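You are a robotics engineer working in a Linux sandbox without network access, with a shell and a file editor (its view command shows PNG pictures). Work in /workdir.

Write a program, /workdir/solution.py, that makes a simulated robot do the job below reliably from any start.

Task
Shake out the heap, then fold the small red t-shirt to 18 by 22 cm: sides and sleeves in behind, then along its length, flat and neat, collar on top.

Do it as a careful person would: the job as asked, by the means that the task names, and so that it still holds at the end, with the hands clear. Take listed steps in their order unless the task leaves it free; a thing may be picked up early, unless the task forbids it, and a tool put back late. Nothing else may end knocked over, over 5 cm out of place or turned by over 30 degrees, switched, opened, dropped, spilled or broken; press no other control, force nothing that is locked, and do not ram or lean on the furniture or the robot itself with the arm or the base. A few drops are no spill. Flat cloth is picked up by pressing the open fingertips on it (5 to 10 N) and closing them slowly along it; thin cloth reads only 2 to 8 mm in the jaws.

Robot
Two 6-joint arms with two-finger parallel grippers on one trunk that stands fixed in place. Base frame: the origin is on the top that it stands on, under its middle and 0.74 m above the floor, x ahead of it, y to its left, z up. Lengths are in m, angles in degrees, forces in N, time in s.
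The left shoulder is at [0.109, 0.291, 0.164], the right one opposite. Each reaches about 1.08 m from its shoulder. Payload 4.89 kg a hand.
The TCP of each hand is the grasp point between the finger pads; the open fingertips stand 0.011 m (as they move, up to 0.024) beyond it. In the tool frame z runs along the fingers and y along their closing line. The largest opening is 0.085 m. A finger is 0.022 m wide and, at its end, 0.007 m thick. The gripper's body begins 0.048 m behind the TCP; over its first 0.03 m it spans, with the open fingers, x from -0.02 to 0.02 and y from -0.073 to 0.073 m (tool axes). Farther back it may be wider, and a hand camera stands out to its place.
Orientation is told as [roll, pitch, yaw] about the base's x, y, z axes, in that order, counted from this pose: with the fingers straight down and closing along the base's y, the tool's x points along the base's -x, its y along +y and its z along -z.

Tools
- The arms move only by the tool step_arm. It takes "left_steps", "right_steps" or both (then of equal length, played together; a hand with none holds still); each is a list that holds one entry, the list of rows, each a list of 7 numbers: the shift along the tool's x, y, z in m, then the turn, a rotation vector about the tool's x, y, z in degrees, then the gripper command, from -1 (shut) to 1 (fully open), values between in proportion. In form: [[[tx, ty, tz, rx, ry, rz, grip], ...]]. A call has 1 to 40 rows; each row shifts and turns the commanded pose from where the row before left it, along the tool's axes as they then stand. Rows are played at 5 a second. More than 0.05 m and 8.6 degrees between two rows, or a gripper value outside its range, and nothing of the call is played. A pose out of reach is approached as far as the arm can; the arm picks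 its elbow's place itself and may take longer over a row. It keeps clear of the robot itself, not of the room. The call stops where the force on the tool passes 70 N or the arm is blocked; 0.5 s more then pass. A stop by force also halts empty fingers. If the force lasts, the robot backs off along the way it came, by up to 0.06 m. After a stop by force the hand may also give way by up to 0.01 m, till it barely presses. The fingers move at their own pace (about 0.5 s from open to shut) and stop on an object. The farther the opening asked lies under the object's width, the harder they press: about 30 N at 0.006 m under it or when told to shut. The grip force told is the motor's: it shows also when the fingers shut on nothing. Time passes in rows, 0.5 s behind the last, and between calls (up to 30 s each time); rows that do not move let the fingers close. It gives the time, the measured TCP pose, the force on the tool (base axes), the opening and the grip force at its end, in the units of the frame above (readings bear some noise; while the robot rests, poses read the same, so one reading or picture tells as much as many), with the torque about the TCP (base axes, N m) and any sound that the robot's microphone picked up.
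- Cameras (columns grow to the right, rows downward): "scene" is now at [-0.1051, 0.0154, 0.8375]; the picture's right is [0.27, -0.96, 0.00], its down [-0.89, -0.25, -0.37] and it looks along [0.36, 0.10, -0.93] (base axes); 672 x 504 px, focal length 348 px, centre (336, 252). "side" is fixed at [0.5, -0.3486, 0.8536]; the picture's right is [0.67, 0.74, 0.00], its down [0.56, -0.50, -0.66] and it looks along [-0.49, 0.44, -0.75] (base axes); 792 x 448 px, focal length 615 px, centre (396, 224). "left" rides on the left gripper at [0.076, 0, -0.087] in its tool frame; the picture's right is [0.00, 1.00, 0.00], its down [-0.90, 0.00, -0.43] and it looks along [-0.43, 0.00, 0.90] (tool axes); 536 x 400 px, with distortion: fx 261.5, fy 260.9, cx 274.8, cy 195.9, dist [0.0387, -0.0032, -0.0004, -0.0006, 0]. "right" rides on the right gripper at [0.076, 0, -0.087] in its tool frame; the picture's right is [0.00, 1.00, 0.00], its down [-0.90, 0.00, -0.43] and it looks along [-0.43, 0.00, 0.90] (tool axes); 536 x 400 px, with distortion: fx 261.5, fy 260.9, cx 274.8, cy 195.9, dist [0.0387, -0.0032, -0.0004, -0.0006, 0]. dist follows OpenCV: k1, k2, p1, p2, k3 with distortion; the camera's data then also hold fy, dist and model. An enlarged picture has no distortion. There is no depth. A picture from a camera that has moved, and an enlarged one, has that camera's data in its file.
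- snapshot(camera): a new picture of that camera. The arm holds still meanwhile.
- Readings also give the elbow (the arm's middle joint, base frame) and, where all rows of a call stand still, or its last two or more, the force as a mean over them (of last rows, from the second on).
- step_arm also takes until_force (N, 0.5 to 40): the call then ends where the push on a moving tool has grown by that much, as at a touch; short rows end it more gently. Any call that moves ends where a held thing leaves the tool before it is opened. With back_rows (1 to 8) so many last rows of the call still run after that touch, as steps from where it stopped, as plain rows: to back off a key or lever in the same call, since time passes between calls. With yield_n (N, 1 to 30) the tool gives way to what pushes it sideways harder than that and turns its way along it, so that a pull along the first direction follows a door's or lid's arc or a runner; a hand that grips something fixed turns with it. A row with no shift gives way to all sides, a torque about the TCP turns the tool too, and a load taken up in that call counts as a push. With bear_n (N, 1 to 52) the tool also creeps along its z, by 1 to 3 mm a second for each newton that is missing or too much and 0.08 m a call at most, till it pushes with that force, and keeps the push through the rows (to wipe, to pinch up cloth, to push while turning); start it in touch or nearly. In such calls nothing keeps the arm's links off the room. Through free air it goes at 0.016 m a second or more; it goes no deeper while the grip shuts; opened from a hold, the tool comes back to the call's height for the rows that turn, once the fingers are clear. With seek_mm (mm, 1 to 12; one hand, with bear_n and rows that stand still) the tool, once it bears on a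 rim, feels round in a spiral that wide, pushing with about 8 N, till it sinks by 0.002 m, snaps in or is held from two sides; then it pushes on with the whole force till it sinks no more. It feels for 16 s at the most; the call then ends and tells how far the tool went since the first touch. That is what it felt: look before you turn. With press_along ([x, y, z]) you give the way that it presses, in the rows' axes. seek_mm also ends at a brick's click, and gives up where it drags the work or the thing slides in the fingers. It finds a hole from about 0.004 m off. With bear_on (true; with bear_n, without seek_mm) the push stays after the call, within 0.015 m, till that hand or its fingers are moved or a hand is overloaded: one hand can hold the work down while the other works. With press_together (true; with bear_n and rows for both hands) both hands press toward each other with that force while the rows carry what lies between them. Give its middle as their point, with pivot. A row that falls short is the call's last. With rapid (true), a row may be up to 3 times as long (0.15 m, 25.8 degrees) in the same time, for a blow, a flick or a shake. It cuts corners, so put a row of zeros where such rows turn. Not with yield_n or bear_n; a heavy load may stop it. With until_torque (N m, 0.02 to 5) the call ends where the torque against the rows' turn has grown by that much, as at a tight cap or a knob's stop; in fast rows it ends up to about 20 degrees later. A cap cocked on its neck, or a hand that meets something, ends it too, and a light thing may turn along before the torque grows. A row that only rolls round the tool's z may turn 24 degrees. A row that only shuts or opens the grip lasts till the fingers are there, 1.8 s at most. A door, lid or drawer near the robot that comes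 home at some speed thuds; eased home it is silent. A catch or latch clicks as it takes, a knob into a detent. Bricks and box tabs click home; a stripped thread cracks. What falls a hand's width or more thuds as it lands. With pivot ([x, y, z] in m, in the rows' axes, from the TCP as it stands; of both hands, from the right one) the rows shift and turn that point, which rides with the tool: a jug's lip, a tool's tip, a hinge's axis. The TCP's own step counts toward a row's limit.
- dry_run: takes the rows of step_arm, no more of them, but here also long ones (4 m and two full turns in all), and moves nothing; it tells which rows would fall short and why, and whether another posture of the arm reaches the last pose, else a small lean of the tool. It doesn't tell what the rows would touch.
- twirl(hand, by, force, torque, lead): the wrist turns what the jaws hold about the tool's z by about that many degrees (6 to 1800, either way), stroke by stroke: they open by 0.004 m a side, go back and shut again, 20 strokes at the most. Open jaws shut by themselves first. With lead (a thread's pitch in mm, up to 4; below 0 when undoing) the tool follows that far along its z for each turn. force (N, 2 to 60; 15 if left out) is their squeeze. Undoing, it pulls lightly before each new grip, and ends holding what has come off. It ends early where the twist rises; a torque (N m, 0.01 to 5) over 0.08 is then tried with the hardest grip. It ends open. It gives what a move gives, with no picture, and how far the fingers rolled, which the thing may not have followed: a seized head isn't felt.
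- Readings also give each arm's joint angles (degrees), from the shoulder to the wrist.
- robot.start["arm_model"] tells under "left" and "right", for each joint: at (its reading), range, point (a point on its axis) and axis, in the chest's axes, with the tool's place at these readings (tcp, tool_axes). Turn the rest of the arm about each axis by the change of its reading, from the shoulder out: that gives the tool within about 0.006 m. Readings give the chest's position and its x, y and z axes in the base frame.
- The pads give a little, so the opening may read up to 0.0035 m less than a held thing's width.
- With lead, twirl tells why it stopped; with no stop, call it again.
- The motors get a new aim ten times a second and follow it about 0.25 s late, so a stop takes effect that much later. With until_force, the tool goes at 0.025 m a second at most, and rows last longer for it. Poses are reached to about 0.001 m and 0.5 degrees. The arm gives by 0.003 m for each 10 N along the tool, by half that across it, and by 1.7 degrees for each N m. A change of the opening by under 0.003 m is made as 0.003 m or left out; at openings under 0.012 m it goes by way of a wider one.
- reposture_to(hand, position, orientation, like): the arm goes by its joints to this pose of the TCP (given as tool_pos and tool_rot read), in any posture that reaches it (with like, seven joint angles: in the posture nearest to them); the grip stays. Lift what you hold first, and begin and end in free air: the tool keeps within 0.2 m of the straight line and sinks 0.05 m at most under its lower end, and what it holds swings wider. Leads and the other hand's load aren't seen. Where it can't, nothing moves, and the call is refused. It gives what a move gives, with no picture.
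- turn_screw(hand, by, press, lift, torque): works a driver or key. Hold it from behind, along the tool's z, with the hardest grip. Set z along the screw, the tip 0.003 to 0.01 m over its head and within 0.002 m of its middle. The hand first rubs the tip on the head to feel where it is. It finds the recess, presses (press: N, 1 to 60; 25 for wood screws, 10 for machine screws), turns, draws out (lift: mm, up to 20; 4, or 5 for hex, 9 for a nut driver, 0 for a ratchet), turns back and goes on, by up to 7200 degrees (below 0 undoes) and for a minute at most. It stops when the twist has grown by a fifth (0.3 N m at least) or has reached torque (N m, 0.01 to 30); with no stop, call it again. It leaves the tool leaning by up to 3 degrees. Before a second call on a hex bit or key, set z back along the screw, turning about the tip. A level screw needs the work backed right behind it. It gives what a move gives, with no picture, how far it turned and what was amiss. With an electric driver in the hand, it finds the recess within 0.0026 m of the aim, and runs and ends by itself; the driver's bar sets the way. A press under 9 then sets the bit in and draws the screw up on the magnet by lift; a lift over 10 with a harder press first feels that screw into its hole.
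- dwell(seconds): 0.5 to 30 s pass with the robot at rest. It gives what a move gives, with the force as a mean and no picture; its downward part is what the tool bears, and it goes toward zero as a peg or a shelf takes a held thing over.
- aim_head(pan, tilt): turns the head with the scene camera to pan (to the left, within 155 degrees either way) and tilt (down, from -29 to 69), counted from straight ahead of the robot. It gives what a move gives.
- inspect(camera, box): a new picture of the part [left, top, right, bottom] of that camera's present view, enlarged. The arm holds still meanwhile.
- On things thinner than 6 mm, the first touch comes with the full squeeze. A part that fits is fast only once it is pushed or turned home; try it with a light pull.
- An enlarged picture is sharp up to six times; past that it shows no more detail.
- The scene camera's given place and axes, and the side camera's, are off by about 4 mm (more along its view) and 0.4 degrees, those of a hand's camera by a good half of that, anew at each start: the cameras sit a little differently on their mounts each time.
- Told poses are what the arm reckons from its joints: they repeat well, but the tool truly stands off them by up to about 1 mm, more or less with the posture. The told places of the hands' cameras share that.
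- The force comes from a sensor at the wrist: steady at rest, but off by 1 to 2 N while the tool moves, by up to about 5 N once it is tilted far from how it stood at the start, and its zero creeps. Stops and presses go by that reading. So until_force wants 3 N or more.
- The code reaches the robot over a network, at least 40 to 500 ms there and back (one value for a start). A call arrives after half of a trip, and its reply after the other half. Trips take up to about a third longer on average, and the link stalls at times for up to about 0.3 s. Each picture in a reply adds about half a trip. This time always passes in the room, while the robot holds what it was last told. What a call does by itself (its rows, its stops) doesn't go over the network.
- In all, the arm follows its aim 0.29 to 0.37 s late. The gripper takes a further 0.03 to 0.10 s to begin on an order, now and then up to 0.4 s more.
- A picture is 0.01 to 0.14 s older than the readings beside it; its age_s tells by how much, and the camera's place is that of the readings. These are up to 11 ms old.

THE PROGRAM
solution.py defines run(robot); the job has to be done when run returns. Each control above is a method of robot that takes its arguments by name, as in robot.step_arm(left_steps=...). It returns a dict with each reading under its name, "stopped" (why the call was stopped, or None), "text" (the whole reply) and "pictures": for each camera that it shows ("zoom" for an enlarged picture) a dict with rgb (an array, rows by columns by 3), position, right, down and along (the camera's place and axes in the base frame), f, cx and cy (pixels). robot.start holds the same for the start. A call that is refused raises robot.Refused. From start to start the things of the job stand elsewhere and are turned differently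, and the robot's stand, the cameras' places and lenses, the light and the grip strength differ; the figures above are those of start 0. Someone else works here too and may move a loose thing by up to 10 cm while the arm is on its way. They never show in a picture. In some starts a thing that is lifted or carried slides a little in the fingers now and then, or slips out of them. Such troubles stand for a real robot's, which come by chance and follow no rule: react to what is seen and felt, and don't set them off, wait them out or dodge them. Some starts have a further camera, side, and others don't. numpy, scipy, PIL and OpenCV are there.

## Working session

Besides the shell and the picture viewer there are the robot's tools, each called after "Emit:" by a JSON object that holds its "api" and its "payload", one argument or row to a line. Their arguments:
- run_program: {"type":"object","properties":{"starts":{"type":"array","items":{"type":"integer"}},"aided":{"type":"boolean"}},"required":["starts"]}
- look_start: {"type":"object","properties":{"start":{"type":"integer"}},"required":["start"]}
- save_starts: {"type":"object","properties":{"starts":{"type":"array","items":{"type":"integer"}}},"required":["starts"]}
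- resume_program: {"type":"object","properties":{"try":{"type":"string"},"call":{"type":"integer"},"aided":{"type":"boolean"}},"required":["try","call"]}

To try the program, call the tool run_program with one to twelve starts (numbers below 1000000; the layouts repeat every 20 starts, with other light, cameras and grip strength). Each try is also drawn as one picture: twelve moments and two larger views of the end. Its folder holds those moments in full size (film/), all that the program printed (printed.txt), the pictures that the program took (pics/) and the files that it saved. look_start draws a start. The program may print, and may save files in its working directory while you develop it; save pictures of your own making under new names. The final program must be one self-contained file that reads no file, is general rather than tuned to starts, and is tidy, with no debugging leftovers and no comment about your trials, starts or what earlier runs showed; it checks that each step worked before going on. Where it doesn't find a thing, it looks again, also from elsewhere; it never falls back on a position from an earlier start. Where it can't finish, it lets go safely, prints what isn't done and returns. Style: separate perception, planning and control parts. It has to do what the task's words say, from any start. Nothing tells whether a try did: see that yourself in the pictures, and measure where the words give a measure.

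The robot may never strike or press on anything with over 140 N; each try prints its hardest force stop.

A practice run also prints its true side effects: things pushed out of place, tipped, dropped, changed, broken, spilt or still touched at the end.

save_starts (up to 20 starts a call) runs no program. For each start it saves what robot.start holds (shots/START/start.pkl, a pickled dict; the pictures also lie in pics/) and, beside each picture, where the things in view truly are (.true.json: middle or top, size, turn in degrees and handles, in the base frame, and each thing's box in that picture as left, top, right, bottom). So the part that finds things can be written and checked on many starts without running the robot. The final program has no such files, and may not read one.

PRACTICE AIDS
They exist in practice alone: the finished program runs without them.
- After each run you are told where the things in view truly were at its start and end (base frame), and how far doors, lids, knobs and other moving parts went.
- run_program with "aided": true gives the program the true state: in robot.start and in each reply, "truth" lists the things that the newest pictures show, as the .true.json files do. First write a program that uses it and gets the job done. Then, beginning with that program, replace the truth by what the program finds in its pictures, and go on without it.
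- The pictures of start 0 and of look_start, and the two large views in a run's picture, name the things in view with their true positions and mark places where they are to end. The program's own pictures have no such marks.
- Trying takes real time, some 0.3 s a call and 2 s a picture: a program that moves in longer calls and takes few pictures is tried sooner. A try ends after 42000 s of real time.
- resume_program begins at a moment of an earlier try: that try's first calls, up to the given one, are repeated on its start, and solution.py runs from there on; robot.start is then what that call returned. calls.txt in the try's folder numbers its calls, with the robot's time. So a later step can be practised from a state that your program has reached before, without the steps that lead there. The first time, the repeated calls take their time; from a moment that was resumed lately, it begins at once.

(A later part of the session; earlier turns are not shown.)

```bash
cd /workdir; cat src/p1.py src/p2a.py
```

```text
# --------------------------------------------------------------------------
# Perception
# --------------------------------------------------------------------------

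def project(picture, points):
    """Pixel columns and rows of base-frame points; far outside if not ahead of the camera."""
    ray = np.asarray(points, float) - picture["position"]
    depth = ray @ picture["along"]
    ahead = depth > 0.02
    depth = np.where(ahead, depth, 1.0)
    x, y = ray @ picture["right"] / depth, ray @ picture["down"] / depth
    if "dist" in picture:
        k1, k2, p1, p2, k3 = picture["dist"]
        r2 = np.minimum(x * x + y * y, 2.5)
        scale = 1 + r2 * (k1 + r2 * (k2 + r2 * k3))
        x, y = (x * scale + 2 * p1 * x * y + p2 * (r2 + 2 * x * x),
                y * scale + 2 * p2 * x * y + p1 * (r2 + 2 * y * y))
    pixels = np.stack([picture["cx"] + picture["f"] * x,
                       picture["cy"] + picture.get("fy", picture["f"]) * y], -1)
    return np.where(ahead[..., None], pixels, -1e4)


def is_red(rgb):
    r, g, b = np.moveaxis(cv2.GaussianBlur(rgb, (0, 0), 0.8).astype(np.float32), -1, 0)
    return (r > 35) & (g < 0.56 * r) & (g - b < 0.27 * (r - b))


def disc(radius):
    return cv2.getStructuringElement(cv2.MORPH_ELLIPSE, (2 * radius + 1, 2 * radius + 1))


def largest_part(mask):
    count, labels, stats, _ = cv2.connectedComponentsWithStats(mask.astype(np.uint8))
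    if count < 2:
        return np.zeros(mask.shape, bool)
    return labels == 1 + np.argmax(stats[1:, cv2.CC_STAT_AREA])


class Grid:
    """Square cells on a plane, by default the table top; rows run along its first axis."""

    def __init__(self, low, high, cell, origin=(0, 0, 0.004), axes=((1, 0, 0), (0, 1, 0))):
        self.low, self.cell = np.array(low, float), cell
        first, second = (np.arange(a, b, cell) for a, b in zip(low, high))
        self.places = np.stack(np.meshgrid(first, second, indexing="ij"), -1)
        self.points = np.asarray(origin, float) + self.places @ np.asarray(axes, float)

    def draw(self, picture, image=None):
        """The picture (or an image of the same size) as it falls on the plane."""
        pixels = project(picture, self.points).astype(np.float32) - 0.5
        image = picture["rgb"] if image is None else image
        return cv2.remap(np.ascontiguousarray(image), pixels, None, cv2.INTER_LINEAR)

    def seen(self, picture, hidden=None):
        free = np.ones(picture["rgb"].shape[:2], bool) if hidden is None else ~hidden
        return self.draw(picture, free.astype(np.uint8) * 255) > 250

    def sample(self, image, places):
        index = np.moveaxis((np.asarray(places) - self.low) / self.cell, -1, 0)
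        return map_coordinates(image, index, order=1, mode="nearest")


def robot_shadow(picture, capsules):
    """Mask of the picture's pixels that the robot itself covers."""
    mask = np.zeros(picture["rgb"].shape[:2], np.uint8)
    for start, end, radius in capsules:
        centres = np.linspace(start, end, 24)
        depths = (centres - picture["position"]) @ picture["along"]
        for pixel, depth in zip(project(picture, centres), depths):
            if depth > 0.1:
                size = picture["f"] * (1.25 * radius + 0.008) / depth
                cv2.circle(mask, (int(pixel[0]), int(pixel[1])), int(size), 1, -1)
    return mask.astype(bool)


class Room:
    """The table's far and right edges, where walls are taken to stand, and the things on it."""

    THING_HEIGHT = 0.10

    def __init__(self, picture, capsules):
        self.grid = grid = Grid((-0.3, -0.8), (1.0, 0.8), 0.004, origin=(0, 0, 0))
        rgb = grid.draw(picture)
        seen = grid.seen(picture, robot_shadow(picture, capsules))
        x, y = np.moveaxis(grid.places, -1, 0)
        red = is_red(rgb)
        colour = cv2.GaussianBlur(rgb.astype(np.float32), (0, 0), 1.0)
        light = colour.sum(-1) + 1
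        warmth = (colour[..., 0] - colour[..., 2]) / light
        bare = seen & ~red & (np.abs(x - 0.3) < 0.2) & (np.abs(y) < 0.25)
        wood = seen & (warmth > 0.68 * np.median(warmth[bare])) & (light > 100)
        wood = largest_part(cv2.morphologyEx(wood.astype(np.uint8), cv2.MORPH_OPEN, disc(2)))
        if wood.sum() * grid.cell ** 2 < 0.15:
            raise Setback("the table is not in view")
        ahead, beside = wood & (np.abs(y - 0.1) < 0.3), wood & (x < 0.05)
        self.far = np.percentile(np.where(ahead, x, -1).max(0)[ahead.any(0)], 75)
        self.right = min(np.percentile(np.where(beside, y, 1).min(1)[beside.any(1)], 15), -0.51)
        near_cloth = cv2.dilate(largest_part(red).astype(np.uint8), disc(8)).astype(bool)
        dark = (light < 0.66 * np.median(light[bare])) & seen & ~near_cloth
        dark &= (x > 0.22) & (x < self.far - 0.012) & (y > self.right + 0.012) & (y < 0.42)
        dark = cv2.morphologyEx(dark.astype(np.uint8), cv2.MORPH_OPEN, disc(2))
        _, labels, stats, _ = cv2.connectedComponentsWithStats(cv2.morphologyEx(dark, cv2.MORPH_CLOSE, disc(7)))
        large = (labels > 0) & (stats[labels, cv2.CC_STAT_AREA] * grid.cell ** 2 > 0.001)
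        # A thing's lit parts look like the table, so all that lies behind a dark part counts as taken.
        self.things = np.maximum.accumulate(large, axis=0).astype(np.uint8)
        self.distance = grid.cell * (cv2.distanceTransform(1 - self.things, cv2.DIST_L2, 5).clip(0, 200)
                                     - cv2.distanceTransform(self.things, cv2.DIST_L2, 5))

    def thing_gap(self, points):
        """Distance from base-frame points to the nearest thing on the table."""
        aside = self.grid.sample(self.distance, points[..., :2])
        return np.maximum(aside, points[..., 2] - self.THING_HEIGHT)


class Frame:
    """Places on the table told as (along, to the left) from an origin."""

    def __init__(self, origin, along):
        self.origin, self.along, self.left = origin, along, across(along)

    def place(self, along, left):
        return self.origin + along * self.along + left * self.left

    def measure(self, places):
        return (places - self.origin) @ self.along, (places - self.origin) @ self.left


def evenly_spaced(line, step):
    walked = np.r_[0, np.cumsum(np.linalg.norm(np.diff(line, axis=0), axis=1))]
    return np.stack([np.interp(np.arange(0, walked[-1], step), walked, column) for column in line.T], -1)


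Corner = namedtuple("Corner", "place outward")


class Outline:
    """The cloth's outline on a plane: a ring of evenly spaced points, the cloth on its left."""

    STEP = 0.002

    def __init__(self, grid, mask):
        mask = cv2.morphologyEx(mask.astype(np.uint8), cv2.MORPH_CLOSE, disc(2))
        mask = largest_part(cv2.morphologyEx(mask, cv2.MORPH_OPEN, disc(1)))
        if mask.sum() * grid.cell ** 2 < 0.004:
            raise Setback("the shirt is not in view")
        contours, _ = cv2.findContours(mask.astype(np.uint8), cv2.RETR_EXTERNAL, cv2.CHAIN_APPROX_NONE)
        self.grid = grid
        self.mask = cv2.drawContours(np.zeros(mask.shape, np.uint8), contours, 0, 1, -1).astype(bool)
        self.inside = grid.places[self.mask]
        self.area = len(self.inside) * grid.cell ** 2
        self.centre = self.inside.mean(0)
        ring = gaussian_filter1d(grid.low + grid.cell * contours[0][:, 0, ::-1], 1.5, axis=0, mode="wrap")
        if np.sum(ring[:, 0] * np.roll(ring[:, 1], -1) - ring[:, 1] * np.roll(ring[:, 0], -1)) < 0:
            ring = ring[::-1]
        self.ring = evenly_spaced(np.vstack([ring, ring[:1]]), self.STEP)

    def corners(self, reach=0.022, least_turn=math.radians(40)):
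        """The places where the outline turns outward sharply, and at least its four sharpest bends."""
        span = int(reach / self.STEP)
        before = unit(self.ring - np.roll(self.ring, span, 0))
        after = unit(np.roll(self.ring, -span, 0) - self.ring)
        turn = np.arctan2(before[:, 0] * after[:, 1] - before[:, 1] * after[:, 0], (before * after).sum(1))
        peak = np.max([np.roll(turn, k) for k in range(-span, span + 1)], 0)
        least_turn = min(least_turn, np.sort(turn[turn == peak])[-4:][0])
        return [Corner(self.ring[i], unit(before[i] - after[i]))
                for i in np.flatnonzero((turn == peak) & (turn >= least_turn))]

    def edge(self, frame, way, at):
        """How far the cloth reaches from a frame's origin in one way, on the line through a place."""
        on_line = np.abs((self.ring - at) @ across(way)) < 0.006
        if not on_line.any():
            raise Setback("the shirt's edge is not where it should be")
        reach = (self.ring[on_line] - frame.origin) @ way
        return reach[reach > reach.max() - 0.012].mean()

    def match(self, shape, along):
        """The frame, turned about this way, in which a shape best follows the ring, and the misfit left."""
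        model = evenly_spaced(np.array(shape), self.STEP) @ [1, 1j]
        ring, tree = self.ring @ [1, 1j], cKDTree(self.ring)
        pieces = ring[(np.arange(0, len(ring), 2)[:, None] + np.arange(len(model))) % len(ring)]
        for narrowed in (40, 40, 10, 10) + (1,) * 12:
            turns = np.exp(1j * np.angle(pieces @ (model - model.mean()).conj()))
            origins = pieces.mean(1) - turns * model.mean()
            placed = origins[:, None] + turns[:, None] * model
            misfits = np.sqrt(np.mean(np.abs(placed - pieces) ** 2, 1))
            misfits += np.abs(turns - complex(*along)) > 0.8
            best = np.argsort(misfits)[:narrowed]
            pieces = ring[tree.query(np.stack([placed[best].real, placed[best].imag], -1))[1]]
        origin, turn = origins[best[0]], turns[best[0]]
        return Frame(np.array([origin.real, origin.imag]), np.array([turn.real, turn.imag])), misfits[best[0]]


def red_outline(picture, grid):
    return Outline(grid, grid.draw(picture, is_red(picture["rgb"]).astype(np.uint8) * 255) > 127)


def shirt_on_table(picture, room):
    outline = red_outline(picture, Grid((-0.1, room.right), (room.far + 0.02, 0.55), 0.0015))
    pixels = project(picture, np.column_stack([outline.ring, np.zeros(len(outline.ring))]))
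    if (pixels < 4).any() or (pixels > np.array(picture["rgb"].shape[1::-1]) - 4).any():
        raise Setback("the shirt is only partly in view")
    return outline


def hanging_length(picture, state):
    """How far the cloth hangs down between the hands."""
    height = state[:, 2].mean()
    grid = Grid((-0.35, 0.0), (0.35, height + 0.02), 0.0015, origin=np.r_[state[:, :2].mean(0), 0],
                axes=(np.r_[unit(state[0, :2] - state[1, :2]), 0], UP))
    return height - red_outline(picture, grid).ring[:, 1].min()


def dark_lines(picture, frame, low, high):
    """A millimetre grid on a part of a frame, and how much darker than around it the cloth is there."""
    grid = Grid(low, high, 0.001, origin=np.r_[frame.origin, 0.004], axes=(np.r_[frame.along, 0], np.r_[frame.left, 0]))
    light = np.log(grid.draw(picture)[..., 0].astype(np.float32) + 1)
    return grid, cv2.GaussianBlur(light, (0, 0), 4) - cv2.GaussianBlur(light, (0, 0), 1)


def front_seam(picture, neck):
    """How clearly the deep, dark seam of the front's collar shows below a neck."""
    grid, dark = dark_lines(picture, neck, (-0.11, -0.09), (0.0, 0.09))
    across_neck = np.linspace(-0.8, 0.8, 50)
    arcs = [np.column_stack([-0.008 - depth * (1 - across_neck ** 2) ** 0.75 + skew * across_neck,
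                             middle + half * across_neck])
            for depth, half, middle, skew in itertools.product(
                np.arange(0.044, 0.072, 0.002), (0.057, 0.06, 0.063, 0.066),
                np.arange(-0.009, 0.01, 0.003), (-0.004, 0, 0.004))]
    return grid.sample(dark.clip(-0.05, 0.05), np.array(arcs)).mean(1).max()


def sleeve_end(outline, body, side):
    """The outer end of the sleeve on one side (1: left, -1: right) of a body frame."""
    along, left = body.measure(outline.ring)
    tip = outline.ring[np.argmax(np.where(along > 0.2, side * left + 0.3 * along, -1))]
    around = outline.inside[np.linalg.norm(outline.inside - tip, axis=1) < 0.035]
    return Corner(tip, unit(tip - around.mean(0)))


class Shirt:
    """What an outline and its picture tell of an unfolded shirt; body runs from the hem's middle to the neck."""

    HEM_SHAPE = [(0.18, 0.154), (0, 0.154), (0, -0.154), (0.18, -0.154)]

    def __init__(self, outline, picture, likely_along):
        fits = [outline.match(self.HEM_SHAPE, way)
                for way in (likely_along, across(likely_along), -across(likely_along), -likely_along)]
        self.hem, misfit = fits[0] if fits[0][1] < 0.012 else min(fits, key=lambda fit: fit[1])
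        self.hem_is_spread = misfit < 0.012
        along, left = self.hem.measure(outline.ring)
        ends = [outline.ring[np.argmax(np.where(np.abs(side * left - 0.06) < 0.04, along, -1))] for side in (1, -1)]
        neck = Frame(np.mean(ends, 0), across(unit(ends[1] - ends[0])))
        self.body = Frame(self.hem.origin, unit(neck.origin - self.hem.origin))
        length = np.linalg.norm(neck.origin - self.hem.origin)
        self.is_open = (self.hem_is_spread and length > 0.37 and neck.along @ self.body.along > 0.95
                        and 0.08 < np.linalg.norm(ends[1] - ends[0]) < 0.14)
        self.is_face_down = self.is_open and front_seam(picture, neck) < 0.025
        self.sleeve_reach = min(side * self.body.measure(sleeve_end(outline, self.body, side).place)[1]
                                for side in (1, -1))
        self.is_smooth = self.is_open and length > 0.405 and self.sleeve_reach > 0.175


def packet_size(outline, body):
    """Width and length of the folded shirt, and the share of that rectangle which it fills."""
    _, sides, angle = cv2.minAreaRect(outline.ring.astype(np.float32))
    lengthwise = abs(math.cos(math.radians(angle) - heading(body.along))) > math.sqrt(0.5)
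    width, length = sides[::-1] if lengthwise else sides
    return width, length, outline.area / (width * length)


def creased_share(picture, outline, body):
    """The share of the folded shirt's chest, between the collar and the fold, that lies in deep creases."""
    _, dark = dark_lines(picture, Frame(outline.centre, body.along), (-0.01, -0.065), (0.08, 0.065))
    return (dark > 0.1).mean()


def cloth_shift(outline, pictures, places):
    """How far the cloth around some places lies from an outline in close pictures, and how well it fits there."""
    half, search, cell = 0.045, 0.03, 0.001
    score, weight = 0.0, 1.0
    for picture, place in zip(pictures, places):
        close = Grid(place - half, place + half - cell / 2, cell)
        wide = Grid(place - half - search, place + half + search - cell / 2, cell)
        seen = close.seen(picture, picture["rgb"].max(-1) < 45)
        red = close.draw(picture, is_red(picture["rgb"]).astype(np.uint8) * 255) > 127
        expected = outline.grid.sample(outline.mask.astype(np.float32), wide.places)
        score = score + cv2.matchTemplate(2 * expected - 1, ((2 * red - 1) * seen).astype(np.float32), cv2.TM_CCORR)
        weight += seen.sum()
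    shifts = search - cell * np.stack(np.indices(score.shape), -1)
    score = score / weight - 20 * (shifts ** 2).sum(-1)
    best = np.unravel_index(score.argmax(), score.shape)
    return shifts[best], score[best]

# --------------------------------------------------------------------------
# Planning: the arms' shape and clear paths
# --------------------------------------------------------------------------

SHOULDERS = np.array([[0.06, 0.42, 0.164], [0.06, -0.42, 0.164]])
UPPER_ARM, FOREARM, WRIST_OFFSET, WRIST_LINK, HAND_LENGTH = 0.425, 0.392, 0.134, 0.1, 0.242
FINGERTIP = 0.0247
TOOL_DOWN = np.diag([-1.0, 1.0, -1.0])
LINKS = ("base", "shoulder", "upper arm", "elbow", "forearm", "wrist 1", "wrist 2",
         "hand", "camera", "jaws", "fingers")
RADII = np.array([0.06, 0.06, 0.05, 0.058, 0.04, 0.04, 0.04, 0.04, 0.022, 0.025, 0.013])
BERTHS = np.array([0.02, 0.034, 0.024, 0.055, 0.02, 0.024, 0.017, 0.012, 0.004, 0.004, 0.004])
ELBOW_BULGE = 0.07
MAST = (np.array([[0.0, 0.0, 0.0], [0.0, 0.0, 0.08], [0.0, 0.0, 0.08]]),
        np.array([[0.0, 0.0, 0.06], [0.06, 0.0, 0.08], [-0.13, 0.0, 0.85]]),
        np.array([0.055, 0.032, 0.035]))


def tool_axes(states):
    """Rotation matrices of the tool for hand states of any leading shape."""
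    turns = Rotation.from_euler("xyz", states.reshape(-1, 6)[:, 3:]).as_matrix()
    return (turns @ TOOL_DOWN).reshape(states.shape[:-1] + (3, 3))


def arm_shapes(states):
    """Link capsules (starts, ends) and joint slack for states shaped (..., 2, 6), elbows up."""
    side = np.array([1.0, -1.0])
    axes = tool_axes(states)
    x, y, z = axes[..., 0], axes[..., 1], axes[..., 2]
    tcp = states[..., :3] - FINGERTIP * z
    wrist = tcp - HAND_LENGTH * z
    away = wrist - SHOULDERS
    radius = np.hypot(away[..., 0], away[..., 1])
    swing = (np.arctan2(away[..., 1], away[..., 0])
             + side * np.arcsin(np.minimum(WRIST_OFFSET / radius, 0.99)))
    forward = np.stack([np.cos(swing), np.sin(swing), np.zeros_like(swing)], -1)
    rightward = np.cross(forward, UP)
    inward = side[:, None] * rightward
    link = np.cross(rightward, z)
    bend = np.linalg.norm(link, axis=-1)
    link = unit(link)
    knuckle = wrist - WRIST_LINK * link
    out, rise = ((knuckle - SHOULDERS) * forward).sum(-1), knuckle[..., 2] - SHOULDERS[:, 2]
    reach = np.hypot(out, rise)
    cosine = (UPPER_ARM ** 2 + reach ** 2 - FOREARM ** 2) / (2 * UPPER_ARM * reach)
    lift = (np.arctan2(out, rise) - np.arccos(np.clip(cosine, -1, 1)))[..., None]
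    elbow = SHOULDERS + UPPER_ARM * (np.sin(lift) * forward + np.cos(lift) * UP)
    fore = knuckle - 0.127 * inward
    roll = states[..., 5] - swing
    roll = roll + wrap(np.arctan2(-(y * link).sum(-1), -(x * link).sum(-1)) - roll)
    shoulder = np.broadcast_to(SHOULDERS, elbow.shape)
    ends = [(shoulder - 0.16 * UP, shoulder + 0.02 * UP),
            (shoulder + 0.038 * inward, shoulder + 0.158 * inward),
            (shoulder + 0.138 * inward, elbow + 0.138 * inward),
            (elbow + 0.007 * inward, elbow + 0.147 * inward),
            (elbow + 0.007 * inward, fore),
            (fore - 0.02 * inward, fore + 0.12 * inward),
            (knuckle - 0.01 * link, knuckle + 0.11 * link),
            (wrist - 0.02 * z, tcp - 0.09 * z),
            (tcp + 0.03 * x - 0.11 * z, tcp + 0.076 * x - 0.095 * z),
            (tcp - 0.04 * y - 0.06 * z, tcp + 0.04 * y - 0.06 * z),
            (tcp - 0.06 * z, tcp + 0.01 * z)]
    slack = np.stack([radius - 0.2, reach - 0.15, 0.785 - reach, 0.2 * (bend - 0.5),
                      0.1 * (2.85 - np.abs(roll))], -1)
    return np.stack([a for a, _ in ends], -2), np.stack([b for _, b in ends], -2), slack


def robot_capsules(states):
    starts, ends, _ = arm_shapes(states)
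    return [capsule for arm in (0, 1) for capsule in zip(starts[arm], ends[arm], RADII)]


def capsule_gaps(first, second):
    """Gaps between each capsule of one set (starts, ends, radii) and each of another."""
    p, q = first[0][..., :, None, :], second[0][..., None, :, :]
    d, e = first[1][..., :, None, :] - p, second[1][..., None, :, :] - q
    r = p - q
    dd, ee, de, dr, er = (np.einsum("...i,...i", u, v) for u, v in ((d, d), (e, e), (d, e), (d, r), (e, r)))
    s = np.clip((de * er - dr * ee) / np.maximum(dd * ee - de * de, 1e-12), 0, 1)
    t = np.clip((de * s + er) / ee, 0, 1)
    s = np.clip((de * t - dr) / dd, 0, 1)
    between = r + d * s[..., None] - e * t[..., None]
    return np.sqrt(np.einsum("...i,...i", between, between)) - first[2][:, None] - second[2]


def clearances(states, room):
    """For states shaped (n, 2, 6), every spare distance (n, m); all are positive in a safe pose."""
    starts, ends, slack = arm_shapes(states)

    def links(first, last=None, arm=slice(None)):
        part = slice(LINKS.index(first), last and LINKS.index(last) + 1)
        return starts[:, arm, part], ends[:, arm, part], RADII[part]

    tips = np.stack([starts, ends], -1)[:, :, 1:]
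    bulge = np.where(np.array(LINKS) == "elbow", ELBOW_BULGE, RADII + 0.008)[1:, None]
    low_starts, low_ends, low_radii = links("wrist 1")
    low, low_radii = np.stack([low_starts, low_ends], 2), low_radii + [0.025, 0.025, 0, 0, 0, 0]
    parts = [slack,
             capsule_gaps(links("base", "upper arm"), links("wrist 1")).min(-2) - 0.058,
             capsule_gaps(links("upper arm"), MAST).min(-1) - 0.025,
             (capsule_gaps(links("shoulder", arm=0), links("shoulder", arm=1)) - BERTHS[1:]).min(-1) - BERTHS[1:],
             room.far - 0.008 - tips[..., 0, :] - bulge,
             tips[..., 1, :] - bulge - room.right - 0.004,
             room.thing_gap(low) - low_radii - 0.004,
             low[..., :-1, 2] - low_radii[:-1] - 0.012]
    return np.concatenate([part.reshape(len(states), -1) for part in parts], 1)


def relax(path, give, room, spare=0.004):
    """Bend a path smoothly, each figure by about its give (0: fixed), till the arms are clear."""
    count = len(path)
    give = np.broadcast_to(give, path.shape).reshape(count, 12)
    loose = np.flatnonzero(give.ravel() > 0)
    scale = give.max(0)
    columns = np.flatnonzero(scale > 0)
    steps = np.diff(np.eye(count), axis=0)
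    smooth = np.kron(12 * steps.T @ steps, np.diag(1 / np.where(scale > 0, scale, 1) ** 2))
    spring = smooth[np.ix_(loose, loose)] + np.diag(1 / give.ravel()[loose] ** 2)
    nudges = 1e-3 * np.eye(12)[columns].reshape(-1, 1, 2, 6)
    # A tight pose that the arms are in already only has to be left.
    given = np.minimum(clearances(path[:1], room) - spare, 0) * (not give[0].any())
    wanted = spare + given * np.clip(1.2 - np.arange(count) / 5, 0, 1)[:, None]
    change = np.zeros(path.size)
    for pull_back in [0.15] * 8 + [0.0] * 14:
        bent = path + change.reshape(path.shape)
        now = clearances(bent, room)
        if (now - wanted).min() > -0.004:
            return bent
        rows, kinds = np.nonzero(now - wanted < 0.012)
        tight, place = np.unique(rows, return_inverse=True)
        nudged = clearances((bent[tight] + nudges).reshape(-1, 2, 6), room).reshape(len(columns), len(tight), -1)
        slopes = np.zeros((len(rows), path.size))
        np.put_along_axis(slopes, 12 * rows[:, None] + columns, (nudged - now[tight])[:, place, kinds].T / 1e-3, 1)
        slopes, gaps = slopes[:, loose] / 0.001, (now - wanted)[rows, kinds] / 0.001
        step = np.zeros(len(loose))
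        for _ in range(4):
            bears = gaps + slopes @ step < 0.05
            step = np.linalg.solve(slopes[bears].T @ slopes[bears] + spring,
                                   -slopes[bears].T @ gaps[bears] - pull_back * spring @ change[loose])
        change[loose] += step / max(1.0, 2 * np.abs(step / give.ravel()[loose]).max())
    raise Setback("no clear path for the arms")


def join(waypoints, step, turn=0.12):
    """A path through waypoints whose rows shift and turn no more than asked."""
    path = [waypoints[0]]
    for start, end in zip(waypoints, waypoints[1:]):
        change = end - start
        angles = Rotation.from_matrix(tool_axes(start).transpose(0, 2, 1) @ tool_axes(end)).magnitude()
        angles = np.maximum(angles, np.abs(change[:, 5]))
        rows = max((np.linalg.norm(change[:, :3], axis=1) + FINGERTIP * angles).max() / step, angles.max() / turn, 1)
        path.extend(np.linspace(start, end, math.ceil(rows - 1e-6) + 1)[1:])
```

```bash
cd /workdir; cat src/p2b.py src/p3.py
```

```text
# --------------------------------------------------------------------------
# Planning: where to grip
# --------------------------------------------------------------------------

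# closing: the heading of the jaws' line; goal: where the hand is to bring this place, if that is planned.
Grip = namedtuple("Grip", "place closing goal", defaults=[None])
Fold = namedtuple("Fold", "grips line inward opening sweep")

LIFT_OPENING = 0.04
SIDE_OPENING, SIDE_SWEEP = 0.034, 0.028
LENGTH_OPENING, LENGTH_SWEEP = 0.04, 0.06
SHOULDER_INSET, SHOULDER_REST = 0.017, 0.02
# A fold's edge comes to lie this far inside the line that the hands swing over.
SIDE_ROLL, LENGTH_ROLL = 0.0035, 0.022
# Where the tip of a flat sleeve lies: up from the hem, and out from the middle.
SLEEVE_ALONG, SLEEVE_OUT = 0.32, 0.242


def hung_by(places, last_held):
    """How far places lie from the line that the cloth last hung from."""
    if last_held is None:
        return np.zeros(len(places))
    return np.abs((places - last_held[0]) @ across(unit(last_held[1] - last_held[0])))


def corner_grips(outline, last_held, depth):
    """Pairs of grips at corners, best first.

    What hung low is one of the shirt's true ends. So a good pair is far apart, takes in such a corner,
    and leaves out the first of the places last held, which has been in use for longer.
    """
    def promise(pair):
        places = np.array([corner.place for corner in pair])
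        stale = last_held is not None and np.linalg.norm(places - last_held[0], axis=1).min() < 0.07
        return np.linalg.norm(places[0] - places[1]) + 1.5 * hung_by(places, last_held).max() - 0.3 * stale

    pairs = sorted(itertools.combinations(outline.corners(), 2), key=promise, reverse=True)
    return [[Grip(corner.place - (0.015 + depth) * corner.outward, heading(across(corner.outward)))
             for corner in pair] for pair in pairs]


def hem_grips(outline, hem, depth):
    grips = []
    for side in (1, -1):
        left = side * (outline.edge(hem, side * hem.left, hem.place(0.025, 0)) - 0.012 - depth)
        low = -outline.edge(hem, -hem.along, hem.place(0, left - side * 0.006))
        grips.append(Grip(hem.place(low + 0.014 + depth, left), heading(hem.along)))
    return grips


def drawn_in(place, inward, room):
    """A place moved onto the cloth as far as the jaws need to clear the wall and the things."""
    for shift in np.arange(0, 0.03, 0.002):
        jaw = np.r_[place + (shift - 0.04) * inward, 0.08]
        if room.thing_gap(jaw[None])[0] > 0.034 and jaw[0] < room.far - 0.046:
            break
    return place + shift * inward


def sleeve_strokes(outline, body, room, closing):
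    """Places on both sleeves' ends, each with a goal toward where it lies when the sleeve is flat."""
    grips = []
    for side in (1, -1):
        sleeve, out = sleeve_end(outline, body, side), side * body.left
        place = sleeve.place - 0.02 * unit(sleeve.outward + out)
        along, left = body.measure(sleeve.place)
        goal = (place + np.clip(SLEEVE_ALONG - along, -0.015, 0.015) * body.along
                + np.clip(SLEEVE_OUT - side * left, 0, 0.03) * out)
        grips.append(Grip(place, closing, np.r_[drawn_in(goal, -out, room), 0]))
    return grips


def side_reach(outline, body, side):
    """How far the trunk of the shirt reaches out to one side."""
    return np.median([outline.edge(body, side * body.left, body.place(along, 0))
                      for along in np.linspace(0.04, 0.34, 7)])


def make_fold(places, rests, line, inward, opening, sweep):
    """The fold that lays grips at these places down beyond a line, at these heights.

    The pinch gathers some cloth, so the flap is that much shorter than the way to the line.
    """
    goals = [np.r_[place + (2 * (line - place) @ inward - opening / 2) * inward, rest]
             for place, rest in zip(places, rests)]
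    grips = [Grip(place, heading(inward), goal) for place, goal in zip(places, goals)]
    return Fold(grips, line, inward, opening, sweep)


def side_fold(side, outline, body, room, depth):
    """Fold one side in by its sleeve's end and its corner of the hem."""
    out = side * body.left
    other = side_reach(outline, body, -side)
    other_is_in = other < 0.12
    half = FOLDED_WIDTH - other if other_is_in else FOLDED_WIDTH / 2
    sleeve = sleeve_end(outline, body, side)
    edge = outline.edge(body, out, body.place(0.025, 0))
    low = -outline.edge(body, -body.along, body.place(0, side * (edge - 0.025)))
    places = (sleeve.place - (0.014 + depth) * unit(sleeve.outward + out),
              body.place(low + 0.016 + depth, side * (edge - 0.01 - depth)))
    return make_fold([drawn_in(place, -out, room) for place in places], (0.018 if other_is_in else 0.012, 0.011),
                     body.place(0, side * (half + SIDE_ROLL)), -out, SIDE_OPENING, SIDE_SWEEP)


def length_fold(outline, body, room, depth):
    """Fold the shoulders, taken on both sides of the collar, over onto the hem."""
    middle = (side_reach(outline, body, 1) - side_reach(outline, body, -1)) / 2
    places = []
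    for side in (1, -1):
        top = outline.edge(body, body.along, body.place(0, middle + side * 0.063))
        places.append(body.place(top - SHOULDER_INSET - depth / 2, middle + side * 0.068))
    low = np.percentile(body.measure(outline.ring)[0], 5)
    line = body.place(low + FOLDED_LENGTH + LENGTH_ROLL, 0)
    return make_fold(places, [SHOULDER_REST] * 2, line, -body.along, LENGTH_OPENING, LENGTH_SWEEP)


# --------------------------------------------------------------------------
# Planning: moves with the cloth
# --------------------------------------------------------------------------

PARK = np.array([[0.45, 0.41, 0.22], [0.45, -0.30, 0.22]])
HANG = np.array([0.40, 0.05, 0.52])
HOVER = 0.09
SWEEP_ROWS = 5
HEM_SPAN, SHIRT_LENGTH = 0.32, 0.41
LEAN = np.array([0.0, 0.0, 0.0, 0.4, 0.4, 0.06])
ROAM = np.array([0.06, 0.06, 0.03, 0.4, 0.4, 0.3])
LAY_START, LAY_END, LAY_REST, LAY_SWEEP = 0.33, -0.16, 0.007, 0.045


def first_possible(plan, options):
    """The plan for the first of the options that the arms can carry out."""
    for option in options:
        try:
            return plan(option)
        except Setback:
            continue
    raise Setback("the arms cannot reach where they have to")


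def raised(state, height):
    return state + np.r_[0, 0, height, 0, 0, 0]


def bar_angle(state):
    """How far the line from the right hand to the left is turned from the base's y."""
    return wrap(heading(state[0, :2] - state[1, :2]) - math.pi / 2)


def hand_span(state):
    return np.linalg.norm(state[0, :2] - state[1, :2])


def bar_pose(state, middle, angle):
    """Upright hands as far apart as now and turned along with the line between them."""
    half = hand_span(state) / 2 * np.array([-math.sin(angle), math.cos(angle), 0])
    pose = np.zeros((2, 6))
    pose[:, :3] = middle + half, middle - half
    pose[:, 5] = state[:, 5] + angle - bar_angle(state)
    return pose


def bar_path(state, stations, step):
    """A path of both hands through stations (x, y, z, angle), keeping their span."""
    marks = [np.r_[state[:, :3].mean(0), bar_angle(state)]]
    for station in stations:
        change = station - marks[-1]
        rows = max((np.linalg.norm(change[:3]) + abs(change[3]) * hand_span(state) / 2) / step,
                   abs(change[3]) / 0.11, 1)
        marks.extend(np.linspace(marks[-1], station, math.ceil(rows) + 1)[1:])
    path = np.array([bar_pose(state, mark[:3], mark[3]) for mark in marks])
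    fading = np.clip(1 - np.arange(len(path)) / 6, 0, 1)[:, None, None]
    return path + fading * (state - path[0])


def held_from_start(path, give):
    give = np.broadcast_to(give, path.shape).copy()
    give[0] = 0
    return give


def travel_path(state, goal, room):
    """A clear path for empty hands, which first rise off the table."""
    lifted = state.copy()
    lifted[:, 2] = np.maximum(state[:, 2], 0.08)
    first = join([state, lifted], 0.025)
    path = np.concatenate([first, join([lifted, raised(goal, 0.03), goal], 0.04)[1:]])
    give = held_from_start(path, ROAM)
    give[:len(first), :, :3] = 0
    give[-1] = 0
    return relax(path, give, room)


def park_pose(state, room):
    pose = np.column_stack([PARK, np.zeros((2, 2)), state[:, 5].clip(-1.6, 1.6)])
    return relax(pose[None], ROAM, room)[0]


def set_down_path(state, holding, room):
    """Lower hanging cloth onto the middle of the table, and cloth that is held low where it is."""
    goal = park_pose(state, room) if state[:, 2].max() > 0.25 else state.copy()
    goal[holding] = state[holding]
    if state[:, 2].max() > 0.25:
        goal[holding, :2] += HANG[:2] - [0.05, 0] - state[holding, :2].mean(0)
    goal[holding, 2] = np.minimum(state[holding, 2], 0.04)
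    path = join([state, goal], 0.03)
    return relax(path, held_from_start(path, ROAM), room)


def plan_pinch(grips, carry, room):
    """Choose hands and turns for two grips. Gives the path from hovering over them to the end of the carrying.

    carry maps the pinching pose and the grips, left hand first, to the path that begins there.
    """
    options = []
    for pair, flips in itertools.product((grips, grips[::-1]), itertools.product((0, math.pi), repeat=2)):
        pinch = np.array([[*grip.place, 0, 0, 0, wrap(grip.closing - math.pi / 2 + flip)]
                          for grip, flip in zip(pair, flips)])
        if abs(bar_angle(pinch)) > 2.1:
            continue
        wish = np.concatenate([[raised(pinch, HOVER), raised(pinch, HOVER / 2)], carry(pinch, pair)])
        give = np.broadcast_to(LEAN, wish.shape).copy()
        give[2, :, 3:] = 0, 0.15, 0.05
        try:
            path = relax(wish, give, room)
        except Setback:
            continue
        bends = ((path - wish) ** 2).sum((1, 2))
        if np.abs(path[2, :, 4]).max() < 0.55 and np.abs(path - wish)[:, :, 5].max() < 0.25:
            options.append((2 * bends[2] + bends.mean() + 0.01 * np.abs(path[:, :, 5]).mean(), path))
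    if not options:
        raise Setback("the hands cannot reach the places to pinch")
    return np.delete(min(options, key=lambda option: option[0])[1], 1, axis=0)


def with_sweep(path, way, length):
    """The path with last rows in which the opened fingers go on and wipe out the pleat that they held."""
    shifts = np.linspace(0, length, SWEEP_ROWS + 1)[1:, None, None] * np.r_[way, 0, 0, 0, 0]
    return np.concatenate([path, path[-1] + shifts])


def lift_path(pinch):
    start = np.r_[pinch[:, :2].mean(0), 0.05, bar_angle(pinch)]
    return bar_path(pinch, [start, np.r_[HANG, 0]], 0.04)


def stretch_path(state, span):
    half = (span - hand_span(state)) / 2 * np.r_[unit(state[0, :3] - state[1, :3]), 0, 0, 0]
    return join([state, state + [half, -half]], 0.005)


def shake_path(state):
    """Quick strokes up and down, with the cloth just short of taut."""
    eased = stretch_path(state, hand_span(state) - 0.008)[-1]
    return np.array([raised(eased, 0.05 * way) for way in (0, 1, 1, -1, -1, 1, 1, -1, -1, 0)])


def lay_wish(state, start, end, angle, length, sweep):
    """Let the cloth's lowest edge touch the table at the start, then draw it out to the hands' end."""
    way = unit(end - start)
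    first, last = np.r_[start - 0.01 * way, length + 0.04, angle], np.r_[end - 0.03 * way, 0.03, angle]
    return with_sweep(bar_path(state, [first, last, np.r_[end, LAY_REST, angle]], 0.035), way, sweep)


def lengthwise_lays(state, angles, length, room):
    """Ways to lay hanging cloth from left to right, the longest run first."""
    x = min(room.far - 0.32, 0.36)
    start = LAY_START + min(length - SHIRT_LENGTH, 0)
    return [lay_wish(state, np.array([x, start - cut]), np.array([x, LAY_END]), angle, length, LAY_SWEEP)
            for cut in (0, 0.03, 0.06) for angle in angles]


def crosswise_lays(state, length, room):
    """Ways to lay hanging cloth away from the robot, the longest run first."""
    end = np.array([min(room.far - 0.14, 0.53), 0.04])
    length = np.clip(length, 0.27, 0.33)
    return [lay_wish(state, end - [length + 0.03 - cut, 0], end, 0, length - cut, 0) for cut in (0, 0.04, 0.08)]


def lay_path(wish, room):
    give = held_from_start(wish, LEAN)
    give[1:, :, :2] = 0.004
    return relax(wish, give, room)


def hem_lay_angle(pinch, hem, turn_over):
    """The turn of the hands' line with which a shirt taken by its hem is laid on the other face, or the same."""
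    ahead = -across(unit(pinch[0, :2] - pinch[1, :2]))
    return math.copysign(math.pi / 2, hem.along @ ahead) * (-1 if turn_over else 1)


def hem_carry(pinch, hem, turn_over, room):
    """The lift by the hem, with a sketch of the laying that is to follow."""
    lift = lift_path(pinch)
    taut = stretch_path(lift[-1], HEM_SPAN)[-1]
    lay = lengthwise_lays(taut, [hem_lay_angle(pinch, hem, turn_over)], SHIRT_LENGTH, room)[0]
    return np.concatenate([lift, lay[2::2]])


def stroke_path(pinch, grips):
    end = pinch.copy()
    end[:, :3] = [grip.goal for grip in grips]
    return join([pinch, pinch, end], 0.008)


def fold_path(pinch, grips, fold):
    """Arches that carry both grips over a fold's line: slack as they rise, round as they come down."""
    goals = np.array([grip.goal for grip in grips])
    gathered = fold.opening / 2
    flap = (goals[:, :2] - fold.line) @ fold.inward
    path = []
    for share in np.linspace(0, 1, math.ceil(max(math.pi * flap.max() / 0.028, 10)) + 1):
        pose, begun = pinch.copy(), min(1, 4 * share)
        ahead = max(2 * share, 1 - math.cos(math.pi * share))
        pose[:, :2] += (gathered * begun + flap * ahead)[:, None] * fold.inward
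        pose[:, 2] = 0.85 * flap * math.sin(math.pi * share) + goals[:, 2] * begun
        path.append(pose)
    return with_sweep(np.array(path), fold.inward, fold.sweep)


def shortened(path, fold):
    """A fold's path after a second pinch, which has gathered as much cloth again."""
    share = np.minimum(np.arange(len(path)) / (len(path) - SWEEP_ROWS - 1), 1)
    return path - share[:, None, None] * np.r_[fold.opening / 2 * fold.inward, 0, 0, 0, 0]


def plan_fold(fold, room):
    return plan_pinch(fold.grips, lambda pinch, grips: fold_path(pinch, grips, fold), room)

# --------------------------------------------------------------------------
# Control
# --------------------------------------------------------------------------

OPEN_WIDTH, FIRM_HOLD = 0.085, 0.0012
BOTH = np.array([True, True])
COMPLIANCE = np.array([0.00015, 0.00015, 0.0003])


class Arms:
    """Plays paths on the robot and keeps track of where the hands were told to be."""

    def __init__(self, robot):
        self.robot = robot
        self.state = np.zeros((2, 6))
        self.opening = np.full(2, OPEN_WIDTH)
        self.read(robot.start)

    def read(self, reply):
        """Take in a reply's readings. Gives how far the hands are from where they were sent."""
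        self.widths = np.array([reply[hand + "_grip_width"] for hand in HANDS])
        self.holding = (self.widths > 0.0005) & (self.opening == 0)
        forces = np.array([reply[hand + "_contact_force"] for hand in HANDS])
        poses = np.array([[*reply[hand + "_tool_pos"], *np.radians(reply[hand + "_tool_rot"])] for hand in HANDS])
        poses[:, :3] += FINGERTIP * tool_axes(poses)[:, :, 2] - COMPLIANCE * forces
        off = np.column_stack([poses[:, :3] - self.state[:, :3], wrap(poses[:, 3:] - self.state[:, 3:])])
        # The told orientation is truer than a reading under load, unless the hand was stopped.
        off[np.abs(off[:, 3:]).max(1) < 0.025, 3:] = 0
        self.state = self.state + off
        return np.linalg.norm(off[:, :3], axis=1).max()

    def steps(self, poses, openings):
        """The rows of step_arm for both hands: shifts and turns along the tool's own axes."""
        poses = np.concatenate([self.state[None], poses])
        axes = tool_axes(poses)
        tcp = poses[..., :3] - FINGERTIP * axes[..., 2]
        steps = {}
        for arm, hand in enumerate(HANDS):
            back = axes[:-1, arm].transpose(0, 2, 1)
            shifts = np.einsum("nij,nj->ni", back, np.diff(tcp[:, arm], axis=0))
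            turns = Rotation.from_matrix(back @ axes[1:, arm]).as_rotvec(degrees=True)
            grips = np.clip(2 * openings[:, arm] / OPEN_WIDTH - 1, -1, 1)
            steps[hand + "_steps"] = [np.column_stack([shifts, turns, grips]).tolist()]
        return steps

    def play(self, path, openings=None, **options):
        """Move along a path, to its end or to a touch that was asked for."""
        openings = np.broadcast_to(self.opening if openings is None else openings, (len(path), 2))
        share = 3 if options.get("rapid") else 1
        rows, state = [], self.state
        for goal, opening in zip(path, openings):
            rows += [(pose, opening) for pose in join([state, goal], 0.049 * share, 0.144 * share)[1:]]
            state = goal
        for first in range(0, len(rows), 40):
            poses, gaps = map(np.array, zip(*rows[first:first + 40]))
            try:
                reply = self.robot.step_arm(**self.steps(poses, gaps), **options)
            except self.robot.Refused as refusal:
                raise Setback(f"a move was refused: {refusal}") from refusal
            self.state, self.opening = poses[-1], gaps[-1]
            missed, stop = self.read(reply), reply["stopped"]
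            if stop and "until_force" in options and "as much as was asked" in stop:
                return
            if stop:
                raise (Slip if "left the tool" in stop else Setback)(stop)
            if missed > 0.03:
                raise Setback("a hand fell short of its path")

    def carry(self, path, **options):
        """Play a path with cloth in both hands."""
        self.play(path, **options)
        if not self.holding.all():
            raise Slip("the cloth has left a hand")

    def row_of(self, path):
        """The row of a path that the hands are nearest to."""
        return np.linalg.norm(path[..., :3] - self.state[:, :3], axis=-1).sum(1).argmin()

    def play_on(self, path):
        """Play what is left of a path, even if the cloth slips out meanwhile."""
        for _ in range(len(HANDS) + 1):
            with contextlib.suppress(Slip):
                return self.play(path[self.row_of(path):])

    def travel(self, goal, room, opening=None):
        self.play(travel_path(self.state, goal, room)[1:], opening)

    def move(self, hands, pose, step, **options):
        """Move the marked hands straight to their part of a pose."""
        self.play(join([self.state, np.where(hands[:, None], pose, self.state)], step)[1:], **options)

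    def touch(self, pose, thickness, hands=BOTH):
        """Set the fingertips down on cloth about this thick."""
        self.move(hands, raised(pose, thickness + 0.01), 0.03)
        self.move(hands, raised(pose, -0.004), 0.005, until_force=4)

    def pinch(self):
        """Press the open fingertips on the cloth and close them slowly. Marks the hands that got no firm hold."""
        openings = np.vstack([self.opening, np.linspace(self.opening, 0, 5)])
        self.play([self.state] * len(openings), openings, bear_n=6)
        self.play_on(self.state[None])
        return self.widths < FIRM_HOLD

    def reopen(self, hands, opening):
        """Open the marked hands just off the cloth, so that they do not rub it back."""
        with contextlib.suppress(Slip):
            self.move(hands, raised(self.state, 0.008), 0.01)
        self.release(opening * hands)

    def stroke(self, path):
        """Slide the touching fingertips along a path, pressing lightly."""
        self.play(self.state + (path - path[0]) * [1, 1, 0, 0, 0, 0], bear_n=4)

    def release(self, opening):
        self.play([self.state] * 2, opening)

    def sweep_off(self, sweep, opening):
        self.release(0.016)
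        self.play(sweep, opening)


class Cameras:
    """The head's camera and those on the hands."""

    AIMS = ((0, 58), (0, 68), (25, 62), (-25, 62))

    def __init__(self, robot):
        self.robot = robot
        self.aim = self.whole = None

    def snapshot(self, camera):
        return self.robot.snapshot(camera=camera)["pictures"][camera]

    def turn_head(self, aim):
        if aim != self.aim:
            self.robot.aim_head(pan=aim[0], tilt=aim[1])
            self.aim, self.whole = aim, self.snapshot("scene")

    def enlarged(self, points):
        """A new, enlarged picture of the head's camera that takes in these points."""
        self.turn_head(self.AIMS[0])
        pixels = project(self.whole, points)
        size = self.whole["rgb"].shape[1::-1]
        box = np.r_[pixels.min(0).clip(0, size), pixels.max(0).clip(0, size)].round().astype(int)
        return self.robot.inspect(camera="scene", box=box.tolist())["pictures"]["zoom"]

    def search(self, read):
        """What read makes of the first whole picture that suits it, looking one way after another."""
        for aim in self.AIMS:
            self.aim = None
            self.turn_head(aim)
            try:
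                return read(self.whole)
            except Setback as setback:
                last = setback
        raise last

    def find_shirt(self, room):
        """The outline of the shirt on the table, and the picture that shows it."""
        def read(picture):
            return shirt_on_table(picture, room), picture

        try:
            return read(self.enlarged([[x, y, 0] for x in (0.03, room.far) for y in (-0.28, 0.36)]))
        except Setback:
            return self.search(read)
```

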